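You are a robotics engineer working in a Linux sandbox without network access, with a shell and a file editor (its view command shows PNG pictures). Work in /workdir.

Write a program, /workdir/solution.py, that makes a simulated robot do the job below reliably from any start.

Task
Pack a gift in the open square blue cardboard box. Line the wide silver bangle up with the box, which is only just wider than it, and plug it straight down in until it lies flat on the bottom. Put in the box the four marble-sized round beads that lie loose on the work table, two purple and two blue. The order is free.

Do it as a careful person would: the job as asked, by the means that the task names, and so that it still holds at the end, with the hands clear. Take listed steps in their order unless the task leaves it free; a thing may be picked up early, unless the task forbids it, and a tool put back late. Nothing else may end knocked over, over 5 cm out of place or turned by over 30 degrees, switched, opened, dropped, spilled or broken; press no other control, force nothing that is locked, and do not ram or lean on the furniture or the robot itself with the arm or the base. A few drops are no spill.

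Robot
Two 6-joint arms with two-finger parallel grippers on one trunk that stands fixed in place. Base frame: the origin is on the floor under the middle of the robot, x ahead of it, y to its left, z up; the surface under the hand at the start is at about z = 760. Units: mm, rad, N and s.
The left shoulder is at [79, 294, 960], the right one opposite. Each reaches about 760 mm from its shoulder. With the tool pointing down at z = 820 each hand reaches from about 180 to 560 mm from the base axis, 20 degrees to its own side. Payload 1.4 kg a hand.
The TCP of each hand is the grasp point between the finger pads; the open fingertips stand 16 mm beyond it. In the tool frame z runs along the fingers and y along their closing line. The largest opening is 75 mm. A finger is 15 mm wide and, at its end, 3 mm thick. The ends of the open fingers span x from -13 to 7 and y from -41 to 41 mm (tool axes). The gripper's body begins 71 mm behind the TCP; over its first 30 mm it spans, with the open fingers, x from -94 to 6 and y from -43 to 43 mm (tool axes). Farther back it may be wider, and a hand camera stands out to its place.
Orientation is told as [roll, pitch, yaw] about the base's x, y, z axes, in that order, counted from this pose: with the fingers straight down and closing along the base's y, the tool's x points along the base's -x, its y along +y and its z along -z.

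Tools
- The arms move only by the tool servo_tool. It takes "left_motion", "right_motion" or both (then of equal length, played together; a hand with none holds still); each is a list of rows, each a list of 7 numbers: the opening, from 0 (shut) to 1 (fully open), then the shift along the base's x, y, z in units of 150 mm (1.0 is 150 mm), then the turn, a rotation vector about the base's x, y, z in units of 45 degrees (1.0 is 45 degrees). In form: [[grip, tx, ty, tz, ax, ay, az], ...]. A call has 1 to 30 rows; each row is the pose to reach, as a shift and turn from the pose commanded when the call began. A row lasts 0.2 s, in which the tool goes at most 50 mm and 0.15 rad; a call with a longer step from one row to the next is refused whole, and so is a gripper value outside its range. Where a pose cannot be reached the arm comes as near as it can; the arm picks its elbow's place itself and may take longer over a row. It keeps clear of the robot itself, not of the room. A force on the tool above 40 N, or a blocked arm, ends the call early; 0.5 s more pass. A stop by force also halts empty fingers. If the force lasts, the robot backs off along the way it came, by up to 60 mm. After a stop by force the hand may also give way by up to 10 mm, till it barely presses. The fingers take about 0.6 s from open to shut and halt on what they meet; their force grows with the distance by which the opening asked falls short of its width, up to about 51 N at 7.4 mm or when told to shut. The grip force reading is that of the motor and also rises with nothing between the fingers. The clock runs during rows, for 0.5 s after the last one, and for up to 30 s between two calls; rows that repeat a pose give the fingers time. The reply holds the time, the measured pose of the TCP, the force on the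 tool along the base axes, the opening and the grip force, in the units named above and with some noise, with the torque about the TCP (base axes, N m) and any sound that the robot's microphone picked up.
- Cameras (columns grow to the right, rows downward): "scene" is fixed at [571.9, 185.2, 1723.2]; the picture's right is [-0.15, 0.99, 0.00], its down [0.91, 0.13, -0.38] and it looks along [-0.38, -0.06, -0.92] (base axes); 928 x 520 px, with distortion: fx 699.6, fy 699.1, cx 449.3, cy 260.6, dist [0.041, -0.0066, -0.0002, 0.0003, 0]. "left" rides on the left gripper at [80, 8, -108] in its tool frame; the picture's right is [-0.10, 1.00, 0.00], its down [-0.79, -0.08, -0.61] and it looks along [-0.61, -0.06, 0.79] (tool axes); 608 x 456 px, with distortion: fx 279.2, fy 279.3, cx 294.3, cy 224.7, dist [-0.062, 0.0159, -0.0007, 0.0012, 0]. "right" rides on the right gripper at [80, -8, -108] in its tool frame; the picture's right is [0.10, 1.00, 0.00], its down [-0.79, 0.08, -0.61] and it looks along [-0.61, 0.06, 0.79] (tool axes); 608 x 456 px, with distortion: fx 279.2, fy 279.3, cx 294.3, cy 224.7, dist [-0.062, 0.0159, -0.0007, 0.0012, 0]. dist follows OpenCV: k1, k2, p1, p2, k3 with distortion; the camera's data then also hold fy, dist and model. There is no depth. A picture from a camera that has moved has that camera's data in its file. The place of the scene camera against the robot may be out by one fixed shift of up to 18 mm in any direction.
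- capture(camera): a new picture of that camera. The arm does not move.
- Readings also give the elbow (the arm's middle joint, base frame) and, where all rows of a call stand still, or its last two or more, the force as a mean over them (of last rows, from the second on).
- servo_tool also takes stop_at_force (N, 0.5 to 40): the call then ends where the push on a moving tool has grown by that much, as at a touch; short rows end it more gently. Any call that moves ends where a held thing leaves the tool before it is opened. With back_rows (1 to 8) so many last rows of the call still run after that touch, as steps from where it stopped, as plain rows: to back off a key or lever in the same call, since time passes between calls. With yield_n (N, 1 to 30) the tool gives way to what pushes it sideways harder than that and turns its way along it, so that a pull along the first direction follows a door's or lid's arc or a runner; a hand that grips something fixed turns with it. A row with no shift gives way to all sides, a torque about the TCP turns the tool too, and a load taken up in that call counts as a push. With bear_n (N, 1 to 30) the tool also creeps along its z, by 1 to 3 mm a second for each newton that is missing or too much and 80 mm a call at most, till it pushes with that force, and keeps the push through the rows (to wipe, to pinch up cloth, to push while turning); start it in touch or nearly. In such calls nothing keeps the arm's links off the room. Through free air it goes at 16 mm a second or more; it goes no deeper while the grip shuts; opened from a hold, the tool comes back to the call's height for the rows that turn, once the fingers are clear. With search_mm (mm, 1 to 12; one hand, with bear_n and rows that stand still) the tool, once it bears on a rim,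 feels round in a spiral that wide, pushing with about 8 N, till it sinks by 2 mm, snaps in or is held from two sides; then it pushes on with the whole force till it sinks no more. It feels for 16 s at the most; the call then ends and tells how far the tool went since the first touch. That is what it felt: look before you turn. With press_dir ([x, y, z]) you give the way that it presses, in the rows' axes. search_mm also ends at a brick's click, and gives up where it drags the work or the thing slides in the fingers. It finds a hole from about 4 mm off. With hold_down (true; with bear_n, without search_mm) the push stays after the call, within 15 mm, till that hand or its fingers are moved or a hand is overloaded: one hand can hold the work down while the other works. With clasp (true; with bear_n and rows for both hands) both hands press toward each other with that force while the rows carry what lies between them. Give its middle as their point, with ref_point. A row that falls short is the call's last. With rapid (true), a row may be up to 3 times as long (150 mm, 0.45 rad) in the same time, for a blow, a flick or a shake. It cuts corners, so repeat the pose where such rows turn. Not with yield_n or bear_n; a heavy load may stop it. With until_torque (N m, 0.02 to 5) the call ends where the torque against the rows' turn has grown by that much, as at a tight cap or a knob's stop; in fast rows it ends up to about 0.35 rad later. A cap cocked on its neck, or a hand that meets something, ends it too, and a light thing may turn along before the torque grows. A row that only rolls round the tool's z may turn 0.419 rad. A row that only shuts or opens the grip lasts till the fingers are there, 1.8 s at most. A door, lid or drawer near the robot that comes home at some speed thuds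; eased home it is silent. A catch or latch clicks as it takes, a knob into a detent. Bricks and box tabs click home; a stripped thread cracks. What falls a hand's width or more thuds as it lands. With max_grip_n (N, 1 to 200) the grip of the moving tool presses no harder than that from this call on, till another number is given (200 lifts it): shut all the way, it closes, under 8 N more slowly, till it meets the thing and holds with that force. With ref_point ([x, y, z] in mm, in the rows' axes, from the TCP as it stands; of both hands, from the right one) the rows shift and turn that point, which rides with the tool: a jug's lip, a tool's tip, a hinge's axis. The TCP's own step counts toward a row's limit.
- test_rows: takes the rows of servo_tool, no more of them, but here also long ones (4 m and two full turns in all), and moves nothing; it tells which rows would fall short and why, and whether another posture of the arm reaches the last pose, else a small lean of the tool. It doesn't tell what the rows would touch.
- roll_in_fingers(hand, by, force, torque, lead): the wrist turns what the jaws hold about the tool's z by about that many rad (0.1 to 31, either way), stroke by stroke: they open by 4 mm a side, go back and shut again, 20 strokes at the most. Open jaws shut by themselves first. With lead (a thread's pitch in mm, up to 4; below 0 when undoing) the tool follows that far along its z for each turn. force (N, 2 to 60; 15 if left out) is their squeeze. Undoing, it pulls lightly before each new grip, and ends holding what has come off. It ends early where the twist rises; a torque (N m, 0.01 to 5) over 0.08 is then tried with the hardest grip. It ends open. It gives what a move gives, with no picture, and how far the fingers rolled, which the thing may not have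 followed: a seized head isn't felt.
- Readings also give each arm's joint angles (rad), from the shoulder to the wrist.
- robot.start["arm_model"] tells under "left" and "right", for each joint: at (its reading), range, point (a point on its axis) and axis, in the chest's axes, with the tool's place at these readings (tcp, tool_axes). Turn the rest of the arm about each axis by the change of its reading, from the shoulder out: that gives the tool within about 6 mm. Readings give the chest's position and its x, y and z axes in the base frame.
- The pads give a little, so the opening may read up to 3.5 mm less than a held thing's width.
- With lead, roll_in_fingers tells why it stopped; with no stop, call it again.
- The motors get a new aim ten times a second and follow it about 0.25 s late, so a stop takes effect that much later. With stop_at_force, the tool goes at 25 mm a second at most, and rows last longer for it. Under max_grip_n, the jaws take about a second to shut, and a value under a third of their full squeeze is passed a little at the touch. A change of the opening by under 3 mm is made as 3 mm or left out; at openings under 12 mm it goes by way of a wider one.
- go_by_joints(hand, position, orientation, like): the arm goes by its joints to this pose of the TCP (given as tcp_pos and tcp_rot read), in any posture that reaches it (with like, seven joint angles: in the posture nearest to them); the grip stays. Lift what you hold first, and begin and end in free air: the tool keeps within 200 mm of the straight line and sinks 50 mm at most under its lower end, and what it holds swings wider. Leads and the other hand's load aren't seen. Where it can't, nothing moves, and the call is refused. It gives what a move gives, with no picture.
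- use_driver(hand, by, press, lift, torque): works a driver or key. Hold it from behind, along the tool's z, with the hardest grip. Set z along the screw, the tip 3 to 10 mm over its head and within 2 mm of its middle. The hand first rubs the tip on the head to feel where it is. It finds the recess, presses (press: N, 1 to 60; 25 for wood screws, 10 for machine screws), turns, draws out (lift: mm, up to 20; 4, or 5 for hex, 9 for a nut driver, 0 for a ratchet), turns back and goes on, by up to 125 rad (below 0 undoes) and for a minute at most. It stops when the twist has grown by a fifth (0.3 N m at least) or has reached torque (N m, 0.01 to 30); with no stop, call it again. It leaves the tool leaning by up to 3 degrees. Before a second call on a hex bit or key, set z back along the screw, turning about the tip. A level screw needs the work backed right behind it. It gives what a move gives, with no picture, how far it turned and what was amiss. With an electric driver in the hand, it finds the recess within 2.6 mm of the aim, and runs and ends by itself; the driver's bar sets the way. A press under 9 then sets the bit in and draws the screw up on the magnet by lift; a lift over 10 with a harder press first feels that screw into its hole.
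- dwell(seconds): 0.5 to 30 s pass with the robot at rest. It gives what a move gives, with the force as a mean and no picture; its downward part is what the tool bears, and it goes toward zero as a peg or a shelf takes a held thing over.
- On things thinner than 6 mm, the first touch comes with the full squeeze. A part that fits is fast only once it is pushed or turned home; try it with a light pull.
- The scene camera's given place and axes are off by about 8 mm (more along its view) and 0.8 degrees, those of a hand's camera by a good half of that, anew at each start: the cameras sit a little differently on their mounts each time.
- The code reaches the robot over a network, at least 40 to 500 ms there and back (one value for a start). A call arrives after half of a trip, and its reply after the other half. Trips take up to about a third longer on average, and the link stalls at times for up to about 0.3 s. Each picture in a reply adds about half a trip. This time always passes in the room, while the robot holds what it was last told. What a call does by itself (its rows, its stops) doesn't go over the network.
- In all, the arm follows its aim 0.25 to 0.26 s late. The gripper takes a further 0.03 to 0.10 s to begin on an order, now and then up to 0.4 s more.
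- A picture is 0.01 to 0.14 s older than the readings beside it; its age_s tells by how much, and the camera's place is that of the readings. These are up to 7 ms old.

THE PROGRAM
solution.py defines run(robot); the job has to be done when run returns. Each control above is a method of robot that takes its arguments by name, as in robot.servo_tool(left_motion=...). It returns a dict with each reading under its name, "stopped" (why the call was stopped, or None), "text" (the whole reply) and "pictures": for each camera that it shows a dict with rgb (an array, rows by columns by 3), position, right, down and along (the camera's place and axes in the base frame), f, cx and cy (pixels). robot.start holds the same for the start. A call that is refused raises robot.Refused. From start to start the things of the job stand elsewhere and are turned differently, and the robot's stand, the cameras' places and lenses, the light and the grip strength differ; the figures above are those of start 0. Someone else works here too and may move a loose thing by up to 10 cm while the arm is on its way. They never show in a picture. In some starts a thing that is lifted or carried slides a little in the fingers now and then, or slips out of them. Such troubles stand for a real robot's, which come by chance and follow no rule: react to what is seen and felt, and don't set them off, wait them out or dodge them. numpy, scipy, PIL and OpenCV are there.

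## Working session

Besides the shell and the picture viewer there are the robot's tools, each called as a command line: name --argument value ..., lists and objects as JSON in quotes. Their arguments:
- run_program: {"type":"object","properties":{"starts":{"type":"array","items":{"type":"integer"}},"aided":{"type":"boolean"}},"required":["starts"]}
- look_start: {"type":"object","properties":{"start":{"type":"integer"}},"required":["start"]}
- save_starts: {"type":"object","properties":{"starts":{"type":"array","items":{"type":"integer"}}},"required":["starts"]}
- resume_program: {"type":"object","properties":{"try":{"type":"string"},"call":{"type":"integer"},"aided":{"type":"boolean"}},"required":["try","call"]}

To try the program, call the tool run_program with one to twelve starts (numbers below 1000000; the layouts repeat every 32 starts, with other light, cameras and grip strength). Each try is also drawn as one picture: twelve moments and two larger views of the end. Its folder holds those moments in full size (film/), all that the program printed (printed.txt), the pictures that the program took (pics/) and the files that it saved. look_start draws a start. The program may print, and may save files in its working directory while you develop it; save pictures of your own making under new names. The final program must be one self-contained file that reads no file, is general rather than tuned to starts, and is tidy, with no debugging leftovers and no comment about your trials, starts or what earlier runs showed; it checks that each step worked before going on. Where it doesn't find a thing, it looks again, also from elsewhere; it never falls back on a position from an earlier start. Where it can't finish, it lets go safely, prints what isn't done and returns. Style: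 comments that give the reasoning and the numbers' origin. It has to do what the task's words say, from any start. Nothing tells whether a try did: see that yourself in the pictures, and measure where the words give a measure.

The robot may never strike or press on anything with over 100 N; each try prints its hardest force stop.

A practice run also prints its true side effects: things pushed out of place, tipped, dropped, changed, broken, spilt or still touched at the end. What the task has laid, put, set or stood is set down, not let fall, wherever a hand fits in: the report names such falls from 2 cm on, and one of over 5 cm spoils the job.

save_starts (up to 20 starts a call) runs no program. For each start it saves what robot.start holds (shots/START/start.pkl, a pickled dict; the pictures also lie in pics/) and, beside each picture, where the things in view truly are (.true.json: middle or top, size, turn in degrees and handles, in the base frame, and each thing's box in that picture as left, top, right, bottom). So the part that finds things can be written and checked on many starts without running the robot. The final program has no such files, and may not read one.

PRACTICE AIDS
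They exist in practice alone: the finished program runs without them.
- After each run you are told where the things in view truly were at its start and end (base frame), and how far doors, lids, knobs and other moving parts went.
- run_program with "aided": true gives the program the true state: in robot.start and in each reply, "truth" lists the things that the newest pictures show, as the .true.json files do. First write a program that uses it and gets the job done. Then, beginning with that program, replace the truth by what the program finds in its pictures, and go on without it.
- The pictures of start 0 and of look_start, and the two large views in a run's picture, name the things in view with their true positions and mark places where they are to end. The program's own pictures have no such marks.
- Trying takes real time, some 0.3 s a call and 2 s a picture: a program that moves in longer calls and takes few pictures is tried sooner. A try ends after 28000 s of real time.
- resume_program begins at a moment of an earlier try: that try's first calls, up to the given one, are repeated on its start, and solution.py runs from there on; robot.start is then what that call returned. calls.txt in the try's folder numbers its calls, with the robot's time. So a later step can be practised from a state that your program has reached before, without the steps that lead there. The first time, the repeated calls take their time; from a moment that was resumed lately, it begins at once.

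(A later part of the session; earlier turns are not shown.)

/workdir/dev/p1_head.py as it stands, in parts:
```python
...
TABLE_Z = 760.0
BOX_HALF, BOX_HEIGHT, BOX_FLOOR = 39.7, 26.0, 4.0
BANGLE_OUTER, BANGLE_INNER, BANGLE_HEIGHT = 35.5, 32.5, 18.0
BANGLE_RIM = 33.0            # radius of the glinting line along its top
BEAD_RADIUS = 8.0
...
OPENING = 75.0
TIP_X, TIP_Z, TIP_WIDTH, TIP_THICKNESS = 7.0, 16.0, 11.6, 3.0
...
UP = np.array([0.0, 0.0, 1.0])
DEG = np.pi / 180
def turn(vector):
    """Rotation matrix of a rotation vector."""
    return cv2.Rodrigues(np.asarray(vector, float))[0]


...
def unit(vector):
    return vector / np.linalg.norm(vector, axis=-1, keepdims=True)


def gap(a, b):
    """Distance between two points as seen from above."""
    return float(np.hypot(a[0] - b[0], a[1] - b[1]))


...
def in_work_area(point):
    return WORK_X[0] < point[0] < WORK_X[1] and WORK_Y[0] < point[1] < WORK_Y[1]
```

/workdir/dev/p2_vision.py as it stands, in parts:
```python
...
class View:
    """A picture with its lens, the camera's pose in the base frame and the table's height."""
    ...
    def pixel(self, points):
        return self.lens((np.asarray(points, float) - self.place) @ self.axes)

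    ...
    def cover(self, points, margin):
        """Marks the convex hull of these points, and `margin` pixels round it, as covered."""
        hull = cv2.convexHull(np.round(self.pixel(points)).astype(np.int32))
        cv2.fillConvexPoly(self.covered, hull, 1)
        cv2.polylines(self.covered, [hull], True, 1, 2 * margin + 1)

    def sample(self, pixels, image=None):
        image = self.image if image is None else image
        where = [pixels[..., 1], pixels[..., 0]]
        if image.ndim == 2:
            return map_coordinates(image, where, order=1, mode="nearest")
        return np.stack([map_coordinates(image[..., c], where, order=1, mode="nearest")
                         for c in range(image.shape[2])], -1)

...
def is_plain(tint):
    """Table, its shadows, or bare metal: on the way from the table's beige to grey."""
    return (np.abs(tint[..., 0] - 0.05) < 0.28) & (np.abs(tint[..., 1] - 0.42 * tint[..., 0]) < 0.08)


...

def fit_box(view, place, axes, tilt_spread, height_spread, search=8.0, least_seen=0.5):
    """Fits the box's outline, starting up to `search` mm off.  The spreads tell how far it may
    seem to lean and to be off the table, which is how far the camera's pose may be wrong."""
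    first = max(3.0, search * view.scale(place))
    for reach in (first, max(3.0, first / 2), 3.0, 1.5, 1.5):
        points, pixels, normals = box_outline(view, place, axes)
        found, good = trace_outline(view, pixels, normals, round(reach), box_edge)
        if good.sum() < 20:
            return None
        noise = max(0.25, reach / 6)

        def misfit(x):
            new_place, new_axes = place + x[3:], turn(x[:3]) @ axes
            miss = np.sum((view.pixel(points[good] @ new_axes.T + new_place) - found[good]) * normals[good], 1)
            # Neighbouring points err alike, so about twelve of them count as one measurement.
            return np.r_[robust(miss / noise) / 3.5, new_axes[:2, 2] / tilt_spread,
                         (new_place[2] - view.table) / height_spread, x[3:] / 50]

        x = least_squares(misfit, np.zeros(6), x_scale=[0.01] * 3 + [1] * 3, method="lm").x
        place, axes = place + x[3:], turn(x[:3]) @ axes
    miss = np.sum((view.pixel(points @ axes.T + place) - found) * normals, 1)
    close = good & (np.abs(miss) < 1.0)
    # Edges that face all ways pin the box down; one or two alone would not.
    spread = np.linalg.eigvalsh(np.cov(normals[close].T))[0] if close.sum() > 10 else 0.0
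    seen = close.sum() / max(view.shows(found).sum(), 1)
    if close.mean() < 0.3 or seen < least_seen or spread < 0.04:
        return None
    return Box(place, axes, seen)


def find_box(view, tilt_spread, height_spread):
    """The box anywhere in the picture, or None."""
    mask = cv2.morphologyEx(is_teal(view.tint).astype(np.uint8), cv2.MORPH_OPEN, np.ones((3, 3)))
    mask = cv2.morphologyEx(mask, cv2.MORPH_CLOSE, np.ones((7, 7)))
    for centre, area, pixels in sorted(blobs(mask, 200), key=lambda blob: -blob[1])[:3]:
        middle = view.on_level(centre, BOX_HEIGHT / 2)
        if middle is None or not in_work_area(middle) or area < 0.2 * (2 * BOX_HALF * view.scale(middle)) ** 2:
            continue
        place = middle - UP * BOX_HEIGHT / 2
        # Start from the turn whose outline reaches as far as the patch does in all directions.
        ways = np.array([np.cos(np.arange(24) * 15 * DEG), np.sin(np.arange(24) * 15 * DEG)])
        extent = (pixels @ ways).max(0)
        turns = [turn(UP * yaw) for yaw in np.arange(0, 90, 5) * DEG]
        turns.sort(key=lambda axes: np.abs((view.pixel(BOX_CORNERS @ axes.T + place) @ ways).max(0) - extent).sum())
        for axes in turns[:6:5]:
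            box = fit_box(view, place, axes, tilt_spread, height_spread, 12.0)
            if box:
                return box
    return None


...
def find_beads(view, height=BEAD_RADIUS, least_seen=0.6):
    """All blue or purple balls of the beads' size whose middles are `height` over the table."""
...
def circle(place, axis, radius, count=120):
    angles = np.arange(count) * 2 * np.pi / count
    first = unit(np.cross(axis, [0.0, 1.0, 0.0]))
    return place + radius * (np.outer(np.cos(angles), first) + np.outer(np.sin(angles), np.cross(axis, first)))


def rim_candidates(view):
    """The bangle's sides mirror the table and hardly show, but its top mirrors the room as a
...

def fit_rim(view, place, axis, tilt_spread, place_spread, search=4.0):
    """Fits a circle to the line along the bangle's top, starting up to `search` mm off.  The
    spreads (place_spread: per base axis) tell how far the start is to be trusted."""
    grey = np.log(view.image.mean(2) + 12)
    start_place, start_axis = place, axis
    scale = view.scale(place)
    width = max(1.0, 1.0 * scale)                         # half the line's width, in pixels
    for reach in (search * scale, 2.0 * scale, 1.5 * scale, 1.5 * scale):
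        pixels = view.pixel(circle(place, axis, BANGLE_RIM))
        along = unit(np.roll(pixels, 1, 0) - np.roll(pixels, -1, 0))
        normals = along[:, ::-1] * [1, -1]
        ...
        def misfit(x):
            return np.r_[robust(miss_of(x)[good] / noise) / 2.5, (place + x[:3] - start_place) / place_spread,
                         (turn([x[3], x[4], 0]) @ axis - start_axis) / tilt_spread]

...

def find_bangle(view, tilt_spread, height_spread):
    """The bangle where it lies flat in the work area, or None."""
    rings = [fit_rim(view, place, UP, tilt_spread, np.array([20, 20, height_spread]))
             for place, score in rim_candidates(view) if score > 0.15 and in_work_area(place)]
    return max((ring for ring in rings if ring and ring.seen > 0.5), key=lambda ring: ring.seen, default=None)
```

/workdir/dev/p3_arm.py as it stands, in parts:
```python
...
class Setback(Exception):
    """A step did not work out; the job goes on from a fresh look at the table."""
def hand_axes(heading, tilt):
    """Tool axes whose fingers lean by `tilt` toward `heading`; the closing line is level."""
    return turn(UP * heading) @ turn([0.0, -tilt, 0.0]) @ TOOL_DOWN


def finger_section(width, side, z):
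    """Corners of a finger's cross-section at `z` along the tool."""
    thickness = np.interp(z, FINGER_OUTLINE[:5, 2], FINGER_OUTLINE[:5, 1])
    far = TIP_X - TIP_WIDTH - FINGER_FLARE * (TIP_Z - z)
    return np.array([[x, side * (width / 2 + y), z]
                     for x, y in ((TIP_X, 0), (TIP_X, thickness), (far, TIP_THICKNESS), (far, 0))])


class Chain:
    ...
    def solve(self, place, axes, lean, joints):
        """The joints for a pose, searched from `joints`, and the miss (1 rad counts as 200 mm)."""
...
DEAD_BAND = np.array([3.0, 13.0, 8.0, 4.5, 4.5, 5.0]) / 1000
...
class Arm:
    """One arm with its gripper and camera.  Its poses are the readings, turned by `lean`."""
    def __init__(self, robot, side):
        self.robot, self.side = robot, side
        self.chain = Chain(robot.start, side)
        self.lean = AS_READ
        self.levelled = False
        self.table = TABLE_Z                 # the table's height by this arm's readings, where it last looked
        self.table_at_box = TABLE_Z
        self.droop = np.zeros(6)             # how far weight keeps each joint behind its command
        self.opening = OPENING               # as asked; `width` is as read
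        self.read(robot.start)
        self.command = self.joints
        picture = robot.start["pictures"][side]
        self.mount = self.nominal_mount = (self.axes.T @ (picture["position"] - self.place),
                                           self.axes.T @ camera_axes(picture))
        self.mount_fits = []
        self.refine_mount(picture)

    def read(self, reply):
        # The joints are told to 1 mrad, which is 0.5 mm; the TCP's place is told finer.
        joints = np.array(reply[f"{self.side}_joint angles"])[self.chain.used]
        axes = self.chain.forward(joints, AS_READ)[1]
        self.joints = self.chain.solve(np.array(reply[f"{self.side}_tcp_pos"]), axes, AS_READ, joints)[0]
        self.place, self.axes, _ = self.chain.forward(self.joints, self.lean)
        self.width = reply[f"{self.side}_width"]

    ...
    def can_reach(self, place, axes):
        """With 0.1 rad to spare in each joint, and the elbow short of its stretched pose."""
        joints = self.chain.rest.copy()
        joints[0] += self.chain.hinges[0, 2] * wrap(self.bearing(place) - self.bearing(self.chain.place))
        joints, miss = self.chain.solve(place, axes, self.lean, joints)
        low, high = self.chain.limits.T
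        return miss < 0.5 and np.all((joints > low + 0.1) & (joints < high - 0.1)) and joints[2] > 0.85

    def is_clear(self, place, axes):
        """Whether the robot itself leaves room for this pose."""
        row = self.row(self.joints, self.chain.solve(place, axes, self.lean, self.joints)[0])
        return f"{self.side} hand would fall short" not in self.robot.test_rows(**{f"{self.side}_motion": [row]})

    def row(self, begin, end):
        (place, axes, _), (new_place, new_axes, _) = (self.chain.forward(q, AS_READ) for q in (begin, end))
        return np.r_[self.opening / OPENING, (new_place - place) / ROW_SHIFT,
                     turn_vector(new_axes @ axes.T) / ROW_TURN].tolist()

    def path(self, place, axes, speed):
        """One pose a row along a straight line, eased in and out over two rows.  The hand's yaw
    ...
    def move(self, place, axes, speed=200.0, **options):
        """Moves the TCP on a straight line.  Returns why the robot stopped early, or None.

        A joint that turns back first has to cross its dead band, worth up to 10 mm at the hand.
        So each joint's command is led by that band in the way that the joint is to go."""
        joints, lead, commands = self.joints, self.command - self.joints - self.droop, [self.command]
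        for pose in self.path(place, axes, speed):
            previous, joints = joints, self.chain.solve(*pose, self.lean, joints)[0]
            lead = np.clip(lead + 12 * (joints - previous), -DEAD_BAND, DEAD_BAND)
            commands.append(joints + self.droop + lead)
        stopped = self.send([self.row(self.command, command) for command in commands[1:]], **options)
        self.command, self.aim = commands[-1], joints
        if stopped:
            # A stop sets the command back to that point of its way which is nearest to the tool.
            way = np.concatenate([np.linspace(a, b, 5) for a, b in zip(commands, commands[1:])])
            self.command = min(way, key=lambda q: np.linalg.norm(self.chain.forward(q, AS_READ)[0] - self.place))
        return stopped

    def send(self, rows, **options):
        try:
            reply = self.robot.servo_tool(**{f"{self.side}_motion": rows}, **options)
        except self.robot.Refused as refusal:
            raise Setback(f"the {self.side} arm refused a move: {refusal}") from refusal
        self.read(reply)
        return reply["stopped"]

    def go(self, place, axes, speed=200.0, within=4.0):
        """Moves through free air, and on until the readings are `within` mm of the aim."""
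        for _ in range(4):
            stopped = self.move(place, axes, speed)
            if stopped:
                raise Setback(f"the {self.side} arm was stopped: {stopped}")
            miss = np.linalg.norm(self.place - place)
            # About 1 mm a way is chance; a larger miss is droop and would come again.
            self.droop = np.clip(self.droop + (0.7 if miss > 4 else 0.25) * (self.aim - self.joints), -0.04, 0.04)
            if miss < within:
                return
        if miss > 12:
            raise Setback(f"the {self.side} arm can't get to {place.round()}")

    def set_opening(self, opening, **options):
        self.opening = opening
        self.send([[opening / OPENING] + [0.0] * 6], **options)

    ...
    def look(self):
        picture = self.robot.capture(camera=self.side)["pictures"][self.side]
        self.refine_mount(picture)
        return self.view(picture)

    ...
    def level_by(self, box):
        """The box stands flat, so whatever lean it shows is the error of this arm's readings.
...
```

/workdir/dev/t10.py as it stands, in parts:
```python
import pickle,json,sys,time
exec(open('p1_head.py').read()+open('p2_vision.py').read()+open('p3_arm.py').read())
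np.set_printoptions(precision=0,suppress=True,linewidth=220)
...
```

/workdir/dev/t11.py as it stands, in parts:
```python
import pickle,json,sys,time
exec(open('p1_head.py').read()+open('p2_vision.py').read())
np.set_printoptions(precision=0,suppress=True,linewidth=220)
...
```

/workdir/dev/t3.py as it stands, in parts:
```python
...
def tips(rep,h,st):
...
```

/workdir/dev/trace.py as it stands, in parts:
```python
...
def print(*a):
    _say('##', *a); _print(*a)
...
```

```bash
cd /workdir/dev; python3 - <<'EOF'
import re
s=open('p3_arm.py').read()
s=s.replace("""        self.droop = np.zeros(6)             # how far weight keeps each joint behind its command
""","")
s=s.replace("""        self.read(robot.start)
        self.command = self.joints
""","""        self.read(robot.start)
        self.command = self.aim = self.joints
""")
a=s.index("        joints, lead, commands = self.joints"); b=s.index("    def send(")
s=s[:a]+'''        joints, lead, rows = self.joints, self.command - self.joints, []
        for pose in self.path(place, axes, speed):
            previous, joints = joints, self.chain.solve(*pose, self.lean, joints)[0]
            lead = np.clip(lead + 12 * (joints - previous), -DEAD_BAND, DEAD_BAND)
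            rows.append(self.row(self.command, joints + lead))
        stopped = self.send(rows, **options)
        # After a stop the robot takes the tool's pose as its command.
        self.command, self.aim = self.joints if stopped else joints + lead, joints
        return stopped

'''+s[b:]
s=s.replace("""            # About 1 mm a way is chance; a larger miss is droop and would come again.
            self.droop = np.clip(self.droop + (0.7 if miss > 4 else 0.25) * (self.aim - self.joints), -0.04, 0.04)
""","""            # About 1 mm a way is chance.  A larger miss would come again, so it is booked as a
            # shift of the command, which the next rows take back.
            self.command = self.command + (0.8 if miss > 4 else 0.25) * (self.joints - self.aim)
""")
open('p3_arm.py','w').write(s)

s=open('p2_vision.py').read()
s=s.replace("def find_box(view, tilt_spread, height_spread):","def find_box(view, tilt_spread, height_spread, least_seen=0.75):")
s=s.replace("box = fit_box(view, place, axes, tilt_spread, height_spread, 12.0)","box = fit_box(view, place, axes, tilt_spread, height_spread, 12.0, least_seen)")
s=s.replace("search=8.0, least_seen=0.5):","search=8.0, least_seen=0.75):")
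s=s.replace('''def fit_rim(view, place, axis, tilt_spread, place_spread, search=4.0):
    """Fits a circle to the line along the bangle's top, starting up to `search` mm off.  The
    spreads (place_spread: per base axis) tell how far the start is to be trusted."""''','''def fit_rim(view, place, axis, tilt_spread, place_spread, frame=np.eye(3), search=4.0):
    """Fits a circle to the line along the bangle's top, starting up to `search` mm off.  The
    spreads tell how far the start is to be trusted (its place: along each axis of `frame`)."""''')
s=s.replace("(place + x[:3] - start_place) / place_spread,","(place + x[:3] - start_place) @ frame / place_spread,")
a=s.index("def find_bangle")
s=s[:a]+'''def find_bangle(view, least_score, near, within):
    """The bangle where it lies flat on the table, at most `within` mm from `near`, or None."""
    for place, score in rim_candidates(view):
        if score > least_score and in_work_area(place) and gap(place, near) < within:
            return fit_rim(view, place, UP, 1.5 * DEG, np.array([20.0, 20.0, 12.0]))
    return None

'''
open('p2_vision.py','w').write(s)
EOF
cat > p4_job.py <<'EOF'


# --------------------------------------------------------------------------------------- job

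HOVER = 55.0                 # over a thing for the first look: safe even if the readings are 20 mm off
CARRY = 40.0                 # a carried thing's underside: over the box's walls, but no higher than need be
PARK = np.array([240.0, 515.0, 950.0])       # the left hand's; out of the scene camera's way
MOVED_AT_MOST = 140.0        # someone may move a thing by 100 mm, and the cameras may disagree by 40
# A lean of 15 degrees suits the fingers' shape and the camera; more of it lengthens the reach.
TILTS = np.array([15, 10, 20, 5, 25, 0, 30, 35]) * DEG
SWERVES = np.array([0, 25, -25, 50, -50, 75, -75, 100, -100]) * DEG
MOST_TILT_IN_BOX = 26 * DEG  # beyond this the camera sees too little into the box
BEAD_OPENING = 34.0
MOST_STEPS = 30

# What a hand holds: its kind, a point of it (tool axes) and how high that is over its underside,
# its axis (tool axes), and the opening that it was gripped at.
Load = namedtuple("Load", "kind point height axis width")


def tilt_of(axes):
    return np.arccos(np.clip(-axes[2, 2], -1, 1))


def pinch_point(axes, x, depth):
    """The point between the fingers, at `x` in tool axes, that is `depth` over their tips."""
    return np.array([x, 0.0, TIP_Z + (depth + (TIP_X - x) * axes[2, 0]) / axes[2, 2]])


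def bead_pinch(axes):
    """The tips end 6 mm under the bead's middle, 2 mm over the table.  The more the hand leans,
    the nearer the bead has to be to the fingers' straight edge to be on their faces."""
    return pinch_point(axes, -1 + 3.5 * tilt_of(axes) / (35 * DEG), 6.0)


def finger_points(width):
    """Points on the edges of the fingers' last 40 mm, in tool axes."""
    return np.vstack([finger_section(width, side, z) for side in (-1, 1) for z in range(16, -25, -4)])


def stances(arm, place, tilts=TILTS, swerves=SWERVES):
    """Tool axes, best first, with which an arm can work at a place on the table and over it."""
    for swerve in swerves:
        for tilt in tilts:
            axes = hand_axes(arm.bearing(place) + swerve, tilt)
            if all(arm.can_reach(np.r_[place[:2], TABLE_Z + height], axes) for height in (75, 10)):
                yield axes


class Job:
    """Keeps a rough map of the things and does one step at a time, each from a fresh look."""

    def __init__(self, robot):
        self.robot = robot
        self.arms = [Arm(robot, "left"), Arm(robot, "right")]
        self.arm = None                      # the arm at work; the map is as that arm sees things
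        self.load = None
        self.box, self.bangle, self.beads = None, None, []
        self.scene = None                    # the last survey's picture, until something goes wrong
        self.seated = False
        self.packed = 0

    # ---- finding things

    def survey(self):
        self.park()
        self.scene = View(self.robot.capture(camera="scene")["pictures"]["scene"])
        self.box = find_box(self.scene, DEG, 10.0, least_seen=0.5)
        ring = None if self.seated else find_bangle(self.scene, 0.45, self.scene.place, np.inf)
        self.bangle = ring.place if ring else None
        self.beads = self.loose(find_beads(self.scene))

    def loose(self, beads):
        return [bead.place for bead in beads if self.box is None or not self.in_box(bead.place)]

    def in_box(self, place):
        return np.abs((place - self.box.place) @ self.box.axes)[:2].max() < BOX_HALF

    def sweep(self, found):
        """Looks over the table with the hands' cameras until `found(view)` is content."""
        for arm, outward in zip(self.arms, (1, -1)):
            self.park()
            for radius, bearing in ((400, 45), (400, 15), (400, -15), (400, -45), (260, -45), (260, 0), (260, 45)):
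                heading = outward * bearing * DEG
                place = np.r_[arm.chain.pivots[0, :2] + radius * np.array([np.cos(heading), np.sin(heading)]), TABLE_Z + 150]
                if arm.is_clear(place, hand_axes(heading, 0.0)):
                    arm.go(place, hand_axes(heading, 0.0))
                    if found(arm.look()):
                        return

    def notes_box(self, view):
        self.box = find_box(view, 4 * DEG, 15.0)
        return self.box is not None

    def notes_bangle(self, view):
        ring = find_bangle(view, 0.38, view.place, 350.0)
        self.bangle = ring.place if ring else None
        return ring is not None

    def notes_beads(self, view):
        self.beads = self.loose(find_beads(view))
        return bool(self.beads)

    def see_box(self, view):
        """Measures the box in a picture of the working hand, and levels that arm by it."""
        arm = self.arm
        spread = (1.5 if arm.levelled else 5.0) * DEG
        box = (fit_box(view, np.r_[self.box.place[:2], arm.table_at_box], self.box.axes, spread, 6.0)
               if arm.levelled else None) or find_box(view, spread, 15.0)
        if box is None:
            return False
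        if np.arccos(box.axes[2, 2]) > 3 * spread:
            return False
        self.box = arm.level_by(box)
        return True

    def look_at_box(self):
        """From 90 mm up with open fingers; from farther back if the box is out of reach."""
        arm = self.arm
        arm.set_opening(OPENING)
        back = unit((arm.chain.pivots[0] - self.box.place) * [1, 1, 0])
        for distance, height in ((0, 90), (40, 90), (80, 110), (120, 130), (170, 130)):
            place = self.box.place + back * distance + UP * height
            poses = (hand_axes(arm.bearing(place), tilt) for tilt in TILTS[:5])
            axes = next((axes for axes in poses if arm.can_reach(place, axes)), None)
            if axes is not None:
                arm.go(place, axes)
                view = arm.look()
                if self.see_box(view):
                    return view
        raise Setback(f"the {arm.side} hand doesn't see the box")

    # ---- moving about

    def rise(self, arm, height):
        if arm.place[2] < arm.table + height - 5:
            arm.go(np.r_[arm.place[:2], arm.table + height], arm.axes, 80.0, 6.0)

    def park(self, but=None):
        for arm, outward in zip(self.arms, (1, -1)):
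            place = PARK * [1, outward, 1]
            if arm is not but and gap(arm.place, place) > 30:
                self.rise(arm, HOVER + BEAD_RADIUS)
                arm.go(place, hand_axes(outward * 50 * DEG, 0.0), within=12.0)
        self.arm = None

    def take_over(self, arm):
        """Brings an arm to work, and shifts the map by how differently it sees the box."""
        self.park(but=arm)
        self.arm, before = arm, self.box.place
        if not arm.levelled:
            self.look_at_box()
        self.look_at_box()
        shift = self.box.place - before
        if gap(before, self.box.place) < 45:
            self.beads = [bead + shift for bead in self.beads]
            self.bangle = None if self.bangle is None else self.bangle + shift

    def room(self, points, but):
        """The least distance from these points to the box and the loose things, but for one."""
        outside = np.abs((points - self.box.place) @ self.box.axes - UP * BOX_HEIGHT / 2) - [BOX_HALF, BOX_HALF, BOX_HEIGHT / 2]
        distances = [np.linalg.norm(np.maximum(outside, 0), axis=1) + np.minimum(outside.max(1), 0)]
        distances += [np.linalg.norm(points - bead, axis=1) - BEAD_RADIUS for bead in self.beads if gap(bead, but) > 1]
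        return np.min(distances)

    def stance_at(self, arm, place, tilts=TILTS):
        """The best way to get fingers and camera to a loose thing, or None."""
        best, most = None, -np.inf
        for axes in stances(arm, place, tilts):
            camera = arm.mount[0]
            points = np.vstack([finger_points(BEAD_OPENING), np.linspace(camera, bead_pinch(axes), 20)[:-2],
                                camera + 25 * np.vstack([np.eye(3), -np.eye(3)])])
            room = min(self.room((points - bead_pinch(axes)) @ axes.T + place, place), 6.0)
            if room > most and arm.is_clear(place, axes):
                best, most = axes, room
                if room == 6.0:
                    break
        return best

    def plan(self, places, same_tilt):
        """Chooses a thing and an arm.  Returns them, the stance there, and the stance at the box,
        which is None if that arm can only hand the thing on to the other."""
        def effort(option):
            reach = max(gap(option[0].chain.pivots[0], place) for place in (option[1], self.box.place))
            return max(reach, 500.0), option[0] is not self.arm, reach

        options = sorted(((arm, place) for arm in self.arms for place in places), key=effort)
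        in_box = TILTS[TILTS < MOST_TILT_IN_BOX]
        for arm, place in options:
            for at_box in stances(arm, self.box.place, in_box, SWERVES[:3]):
                axes = self.stance_at(arm, place, [tilt_of(at_box)] if same_tilt else TILTS)
                if axes is not None:
                    return arm, place, axes, at_box
                if not same_tilt:
                    break
        for arm, place in sorted(options, key=lambda option: gap(option[0].chain.pivots[0], option[1])):
            axes = self.stance_at(arm, place)
            if axes is not None:
                return arm, place, axes, None
        raise Setback("neither arm reaches what is left")

    def free_spot(self):
        """A bare place on the table that both arms reach with ease."""
        def room(spot):
            ring = np.vstack([circle(spot, UP, radius, 24) for radius in (0, 20, 40, 55)])
            bare = is_plain(self.scene.sample(self.scene.pixel(ring), self.scene.tint)).mean()
            return min(self.room(ring, ring[0] + 1000), 25.0) - 100 * (1 - bare)

        spots = [np.array([x, y, TABLE_Z]) for x in range(390, 461, 14) for y in range(-140, 141, 14)]
        return max(spots, key=lambda spot: room(spot) - 0.1 * max(gap(spot, arm.chain.pivots[0]) for arm in self.arms))

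    # ---- holding things

    def check_hold(self):
        if abs(self.arm.width - self.load.width) > 7:
            kind, self.load = self.load.kind, None
            raise Setback(f"the {kind} has left the fingers")

    def over(self, place, rise, axes):
        """Where the TCP has to be for the load's underside to be `rise` over a place."""
        return place + UP * (rise + self.load.height) - axes @ self.load.point

    def carry(self, place, rise, axes, within):
        self.arm.go(self.over(place, rise, axes), axes, 100.0, within)
        self.check_hold()

    def let_go(self):
        """A bead is let go by 3 mm a side, so that the fingers don't sweep its neighbours off."""
        arm, load, self.load = self.arm, self.load, None
        arm.set_opening(load.width + (7 if load.kind == "bead" else -16))
        self.rise(arm, HOVER + BEAD_RADIUS)

    def put_down(self, spot, axes):
        """Sets the load down on the bare table."""
        arm = self.arm
        spot = np.r_[spot[:2], arm.table]
        self.carry(spot, CARRY, axes, 4.0)
        arm.move(self.over(spot, -20.0, axes), axes, 25.0, stop_at_force=8.0)
        self.let_go()

    def hand_on(self, axes):
        spot = self.free_spot()
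        self.put_down(spot, hand_axes(self.arm.bearing(spot), tilt_of(axes)))
        self.scene = None

    # ---- the bangle

    def take_bangle(self, axes):
        """Spreads the fingers inside it: the box leaves no room for them outside, and a grip on
        one wall alone would push it in askew.  The tips end 11 mm under its top."""
        arm, grip = self.arm, pinch_point(axes, -1.0, 11.0)
        arm.go(self.bangle + UP * HOVER - axes @ grip, axes)
        ring = find_bangle(arm.look(), 0.3, self.bangle, MOVED_AT_MOST)
        if ring is None:
            raise Setback("the bangle isn't where it was seen")
        moved, self.bangle = gap(ring.place, self.bangle), ring.place
        if moved > 30:
            return False
        arm.table = ring.place[2] - BANGLE_HEIGHT
        arm.set_opening(30.0)
        for rise in (22.0, 0.0, 0.0):
            arm.go(ring.place + UP * rise - axes @ grip, axes, 60.0, 2.0)
            view = arm.look()
            if rise and find_bangle(view, 0.25, ring.place, 10.0) is None:
                raise Setback("the bangle isn't under the hand any more")
            ring = fit_rim(view, ring.place, UP, 1.0 * DEG, np.array([5.0, 5.0, 2.0]))
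            if ring is None:
                raise Setback("the bangle isn't under the hand any more")
            if np.abs(ring.place - arm.point(grip)).max() < 2.5:
                break
        arm.set_opening(OPENING, max_grip_n=200.0)
        # Inside the bangle the gripping faces end up 51 mm apart.
        if not 44 < arm.width < 58:
            arm.set_opening(30.0)
            raise Setback("the fingers didn't catch the bangle")
        point = arm.axes.T @ (ring.place - arm.place) * [1, 0, 1]
        self.load = Load("bangle", point, BANGLE_HEIGHT, arm.axes.T @ UP, arm.width)
        self.origin = ring.place, axes
        arm.go(arm.place + UP * CARRY, axes, 60.0)
        self.check_hold()
        self.see_load(arm.look())
        return True

    def see_load(self, view):
        """Measures how the bangle sits in the fingers, and hides it from further fits."""
        arm, load = self.arm, self.load
        ring = fit_rim(view, arm.point(load.point), arm.axes @ load.axis, 2 * DEG, np.array([2.0, 0.7, 3.0]), arm.axes)
        if ring is not None:
            self.load = load = load._replace(point=arm.axes.T @ (ring.place - arm.place), axis=arm.axes.T @ ring.axis)
        top = circle(arm.point(load.point), arm.axes @ load.axis, BANGLE_RIM, 24)
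        bottom = top - arm.axes @ load.axis * BANGLE_HEIGHT
        for i in range(24):
            view.cover(np.array([top[i], top[i - 1], bottom[i], bottom[i - 1]]), 5)

    def bangle_in_box(self):
        """From one picture: the held bangle's top, in the box's axes."""
        view = self.arm.look()
        self.see_load(view)
        if not self.see_box(view):
            raise Setback("the box isn't to be seen under the bangle")
        return (self.arm.point(self.load.point) - self.box.place) @ self.box.axes

    def line_up(self, axes):
        """Brings the bangle level and to within 1 mm of the box's middle, 5 mm over its rim."""
        rise = CARRY
        for _ in range(8):
            axes = turn(np.cross(axes @ self.load.axis, UP)) @ axes
            self.carry(self.box.place, rise, axes, 2.5)
            miss = np.linalg.norm(self.bangle_in_box()[:2])
            if rise < CARRY and miss < 1.0:
                break
            rise = BOX_HEIGHT + 5 if miss < 8 else CARRY
        return axes

    def plug_bangle(self, axes):
        """It goes in freely up to its belly, 9 mm; from there it has to be pushed.  A hard push
        while it is still on the rim would tip the box, so the way in is felt gently first."""
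        arm = self.arm
        for _ in range(4):
            axes = self.line_up(axes)
            arm.move(self.over(self.box.place, BOX_HEIGHT - 11, axes), axes, 20.0, stop_at_force=8.0)
            self.check_hold()
            top = self.bangle_in_box()
            if top[2] < BOX_HEIGHT + BANGLE_HEIGHT - 5 and np.linalg.norm(top[:2]) < 3:
                break
            arm.go(arm.place + UP * 10, axes, 30.0)
        else:
            raise Setback("the bangle doesn't find the box's mouth")
        for force in (20.0, 32.0):
            arm.move(self.over(self.box.place, -35.0, axes), axes, 25.0, stop_at_force=force)
            if self.bangle_in_box()[2] < BOX_FLOOR + BANGLE_HEIGHT + 2:
                break
        self.bangle = None
        self.let_go()

    def is_seated(self):
        view = self.look_at_box()
        ring = fit_rim(view, self.box.place + UP * (BOX_FLOOR + BANGLE_HEIGHT), UP, 2 * DEG, np.array([0.7, 0.7, 3.0]))
        return ring is not None

    def pack_bangle(self):
        arm, _, axes, at_box = self.plan([self.bangle], same_tilt=True)
        if arm is not self.arm:
            self.take_over(arm)
        elif self.take_bangle(axes):
            if at_box is None:
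                self.hand_on(axes)
            else:
                self.plug_bangle(at_box)
                self.seated = self.is_seated()

    # ---- the beads

    def see_bead(self, near, within):
        """Looks for the bead next to a place; puts it and its neighbours on the map."""
        seen = [bead for bead in find_beads(self.arm.look(), least_seen=0.45)
                if gap(bead.place, near) < within and not self.in_box(bead.place)]
        if not seen:
            raise Setback("a bead isn't where it was seen")
        return min(seen, key=lambda bead: gap(bead.place, near)).by_size

    def take_bead(self, place, axes):
        arm, pinch = self.arm, bead_pinch(axes)
        arm.go(place + UP * HOVER - axes @ pinch, axes)
        bead = self.see_bead(place, MOVED_AT_MOST)
        self.beads = [other for other in self.beads if other is not place and gap(other, bead) > 2 * BEAD_RADIUS]
        if gap(bead, place) > 30:
            self.beads.append(bead)
            return False
        arm.set_opening(BEAD_OPENING, max_grip_n=200.0)
        for rise in (22.0, 0.0, 0.0, 0.0):
            arm.table = bead[2] - BEAD_RADIUS
            arm.go(bead + UP * rise - axes @ pinch, axes, 60.0, 2.0)
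            bead = self.see_bead(bead, 12.0)
            if np.abs(bead - arm.point(pinch)).max() < 2.5:
                break
        else:
            raise Setback("the fingers don't get round the bead")
        point = arm.axes.T @ (bead - arm.place) * [1, 0, 1]
        arm.set_opening(0.0, max_grip_n=20.0)
        # The pads give by up to 3.5 mm.
        if not 11 < arm.width < 19:
            raise Setback("the fingers missed the bead")
        self.load = Load("bead", point, BEAD_RADIUS, UP, arm.width)
        self.origin = bead, axes
        arm.go(arm.place + UP * CARRY, axes, 80.0, 6.0)
        self.check_hold()
        return True

    def beads_in_box(self, view):
        view.table = self.box.place[2]
        return [bead.place for bead in find_beads(view, BOX_FLOOR + BEAD_RADIUS, 0.4)
                if gap(bead.place, self.box.place) < BANGLE_INNER - BEAD_RADIUS + 3]

    def best_spot(self, others, axes):
        """The place on the box's floor where bead and fingers keep clear of the bangle and best
        clear of the other beads; of equal ones the outermost, which leaves room for the next."""
        middle = self.box.place + UP * (BOX_FLOOR + BEAD_RADIUS)
        fingers = (finger_points(self.load.width + 4) - self.load.point) @ axes.T
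        low = fingers[fingers[:, 2] < BANGLE_HEIGHT - BEAD_RADIUS + 2]

        def merit(offset):
            wall = BANGLE_INNER - np.linalg.norm((low + offset)[:, :2], axis=1).max()
            room = [min(gap(middle + offset, other) - 2 * BEAD_RADIUS,
                        np.linalg.norm(middle + offset + fingers - other, axis=1).min() - BEAD_RADIUS) for other in others]
            return min(room + [8.0]) + 0.1 * np.linalg.norm(offset) + 3 * min(wall - 3, 0)

        offsets = [np.array([x, y, 0.0]) for x in range(-16, 17, 2) for y in range(-16, 17, 2)]
        return max(offsets, key=merit)

    def set_bead(self, axes):
        arm, offset = self.arm, np.zeros(3)
        for _ in range(6):
            self.carry(self.box.place + offset, CARRY if not offset.any() else BOX_HEIGHT + 5, axes, 2.5)
            view = arm.look()
            view.cover(circle(arm.point(self.load.point), unit(arm.point(self.load.point) - view.place), BEAD_RADIUS, 16), 6)
            if not self.see_box(view):
                raise Setback("the box isn't to be seen under the bead")
            if gap(arm.point(self.load.point), self.box.place) > 25:
                offset = np.zeros(3)
            elif not offset.any():
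                offset = self.best_spot(self.beads_in_box(view), axes) + 1e-3
            elif gap(arm.point(self.load.point), self.box.place + offset) < 2.5:
                break
        arm.move(self.over(self.box.place + offset, BOX_FLOOR - 2, axes), axes, 25.0, stop_at_force=8.0)
        self.check_hold()
        self.let_go()
        self.packed += 1

    def pack_bead(self):
        arm, place, axes, at_box = self.plan(self.beads, same_tilt=False)
        if arm is not self.arm:
            self.take_over(arm)
        elif self.take_bead(place, axes):
            if at_box is None:
                self.hand_on(axes)
            else:
                self.set_bead(at_box)

    # ---- the whole

    def step(self):
        """Does the next thing that is to do.  Returns True when nothing is left."""
        if self.scene is None:
            self.survey()
        if self.box is None:
            self.sweep(self.notes_box)
        elif not self.seated and self.bangle is None:
            self.sweep(self.notes_bangle)
        elif not self.seated:
            self.pack_bangle()
        elif self.beads:
            self.pack_bead()
        else:
            if self.arm is None:
                self.take_over(min(self.arms, key=lambda arm: gap(arm.chain.pivots[0], self.box.place)))
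            self.packed = len(self.beads_in_box(self.look_at_box()))
            self.survey()
            return not self.beads
        return False

    def back_off(self):
        self.scene = None
        if self.load is not None and abs(self.arm.width - self.load.width) <= 7:
            self.rise(self.arm, CARRY + 10)
            self.put_down(*self.origin)
        self.load = None


def run(robot):
    job = Job(robot)
    for _ in range(MOST_STEPS):
        try:
            if job.step():
                break
        except Setback as setback:
            print(setback)
            job.back_off()
    job.park()
    print(job.seated, job.packed)
EOF
cat > mk.sh <<'EOF'
#!/bin/bash
cd /workdir/dev
if [ "$1" = final ]; then cat p1_head.py p2_vision.py p3_arm.py p4_job.py > ../solution.py; else cat p1_head.py p2_vision.py p3_arm.py p4_job.py $1 trace.py > ../solution.py; fi
python3 -m py_compile ../solution.py && wc -l ../solution.py; python3 -m pyflakes ../solution.py 2>/dev/null | head
EOF
chmod +x mk.sh; tail -c 200 p3_arm.py | od -c | tail -3; echo >> p3_arm.py; ./mk.sh
```

```text
0000260   T   r   u   e  \n                                   r   e   t
0000300   u   r   n       b   o   x  \n
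0000310
1290 ../solution.py
```

run_program --starts '[0]' --aided true

```text
start 0: the program ran to its end; ended at 447 s after 371 calls; force stops 6, the hardest at 46 N; side effects: none; picture: runs/010_start0/film.png
truly, at the start (base frame, mm): silver bangle middle [436.0, 153.0, 769.0], turned 56.0 degrees; gift box middle [299.0, 93.0, 773.0], turned -158.0 degrees; large amethyst bead middle [273.0, -19.0, 768.0], turned 113.0 degrees; large amethyst bead middle [311.0, 436.0, 768.0], turned -63.0 degrees; large lapis bead middle [455.0, -203.0, 768.0], turned 22.0 degrees; large lapis bead middle [425.0, -38.0, 768.0], turned -152.0 degrees; chain-nose pliers middle [580.0, 147.0, 764.0], turned -90.0 degrees; chain-nose pliers handle middle [616.0, 155.0, 764.0], turned to -0.0 degrees (shut 17.0, open 0.0); peacock pendant middle [588.0, 47.0, 766.0], turned -90.0 degrees; round pendant blank middle [566.0, -32.0, 761.0], turned -90.0 degrees; flat-nose pliers middle [607.0, 373.0, 764.0], turned -18.0 degrees; stone bead link middle [609.0, 63.0, 764.0], turned 90.0 degrees; wire-wrapped silk bead middle [633.0, 84.0, 765.0], turned -128.0 degrees; stone bead link middle [609.0, 32.0, 764.0], turned -90.0 degrees; stone bead link middle [653.0, 100.0, 764.0], turned 45.0 degrees; flat-nose pliers handle middle [610.0, 408.0, 764.0], turned to -0.0 degrees (shut 17.0, open 0.0)
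truly, at the end (base frame, mm): silver bangle middle [296.0, 97.0, 773.0], turned 37.0 degrees; gift box middle [296.0, 98.0, 773.0], turned -158.0 degrees; large amethyst bead middle [273.0, -19.0, 768.0], turned 113.0 degrees; large amethyst bead middle [280.0, 114.0, 772.0], turned -132.0 degrees; large lapis bead middle [455.0, -203.0, 768.0], turned 22.0 degrees; large lapis bead middle [425.0, -38.0, 768.0], turned -152.0 degrees; round pendant blank middle [566.0, -32.0, 761.0], turned -90.0 degrees; round-nose pliers handle middle [589.0, -215.0, 764.0], turned to -0.0 degrees (shut 17.0, open 0.0); leather polishing block middle [570.0, -480.0, 772.0], turned -20.0 degrees; round-nose pliers middle [613.0, -242.0, 764.0], turned 28.0 degrees; howlite bead middle [560.0, -305.0, 764.0], turned 4.0 degrees; measuring jug middle [620.0, -680.0, 832.0], turned 155.0 degrees
truly, parts that move: chain-nose pliers handle turns from 17 (shut) to 0 (open) degrees: -0 at the start, -0 to -0 on the way, -0 at the end; flat-nose pliers handle turns from 17 (shut) to 0 (open) degrees: -0 at the start, -0 to -0 on the way, -0 at the end; round-nose pliers handle turns from 17 (shut) to 0 (open) degrees: -0 at the start, -0 to -0 on the way, -0 at the end
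the bangle isn't under the hand any more
the bangle isn't under the hand any more
the fingers don't get round the bead
the left arm was stopped: stopped in row 2 (left hand): the force on the tool passed its limit at 42 N (the readings are from after the stop); the commanded pose is now the measured one
the left arm was stopped: stopped in row 2 (left hand): the force on the tool passed its limit at 44 N (the readings are from after the stop); the commanded pose is now the measured one
the left arm was stopped: stopped in row 2 (left hand): the force on the tool passed its limit at 46 N (the readings are from after the stop); the commanded pose is now the measured one
a bead isn't where it was seen
a bead isn't where it was seen
the left arm was stopped: stopped in row 2 (left hand): the force on the tool passed its limit at 45 N (the readings are from after the stop); the commanded pose is now the measured one
the left arm was stopped: stopped in row 2 (left hand): the force on the tool passed its limit at 44 N (the readings are from after the stop); the commanded pose is now the measured one
the left arm was stopped: stopped in row 2 (left hand): the force on the tool passed its limit at 44 N (the readings are from after the stop); the commanded pose is now the measured one
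a bead isn't where it was seen
the left arm refused a move: row 12 steps farther than a row can; nothing moved
the left arm refused a move: row 12 steps farther than a row can; nothing moved
the left arm refused a move: row 12 steps farther than a row can; nothing moved
the left arm refused a move: row 12 steps farther than a row can; nothing moved
^^^^^^^^^^^^^^^^^^^^^^^^^
  File "solution.py", line 683, in go
    stopped = self.move(place, axes, speed)
  File "solution.py", line 1276, in _arm_move
    d = place - s.place; r = _move(s, place, axes, speed, **k); L = s.robot.last
                             ~~~~~^^^^^^^^^^^^^^^^^^^^^^^^^^^^
  File "solution.py", line 667, in move
    stopped = self.send(rows, **options)
  File "solution.py", line 676, in send
    raise Setback(f"the {self.side} arm refused a move: {refusal}") from refusal
<run_path>.Setback: the left arm refused a move: row 12 steps farther than a row can; nothing moved
```

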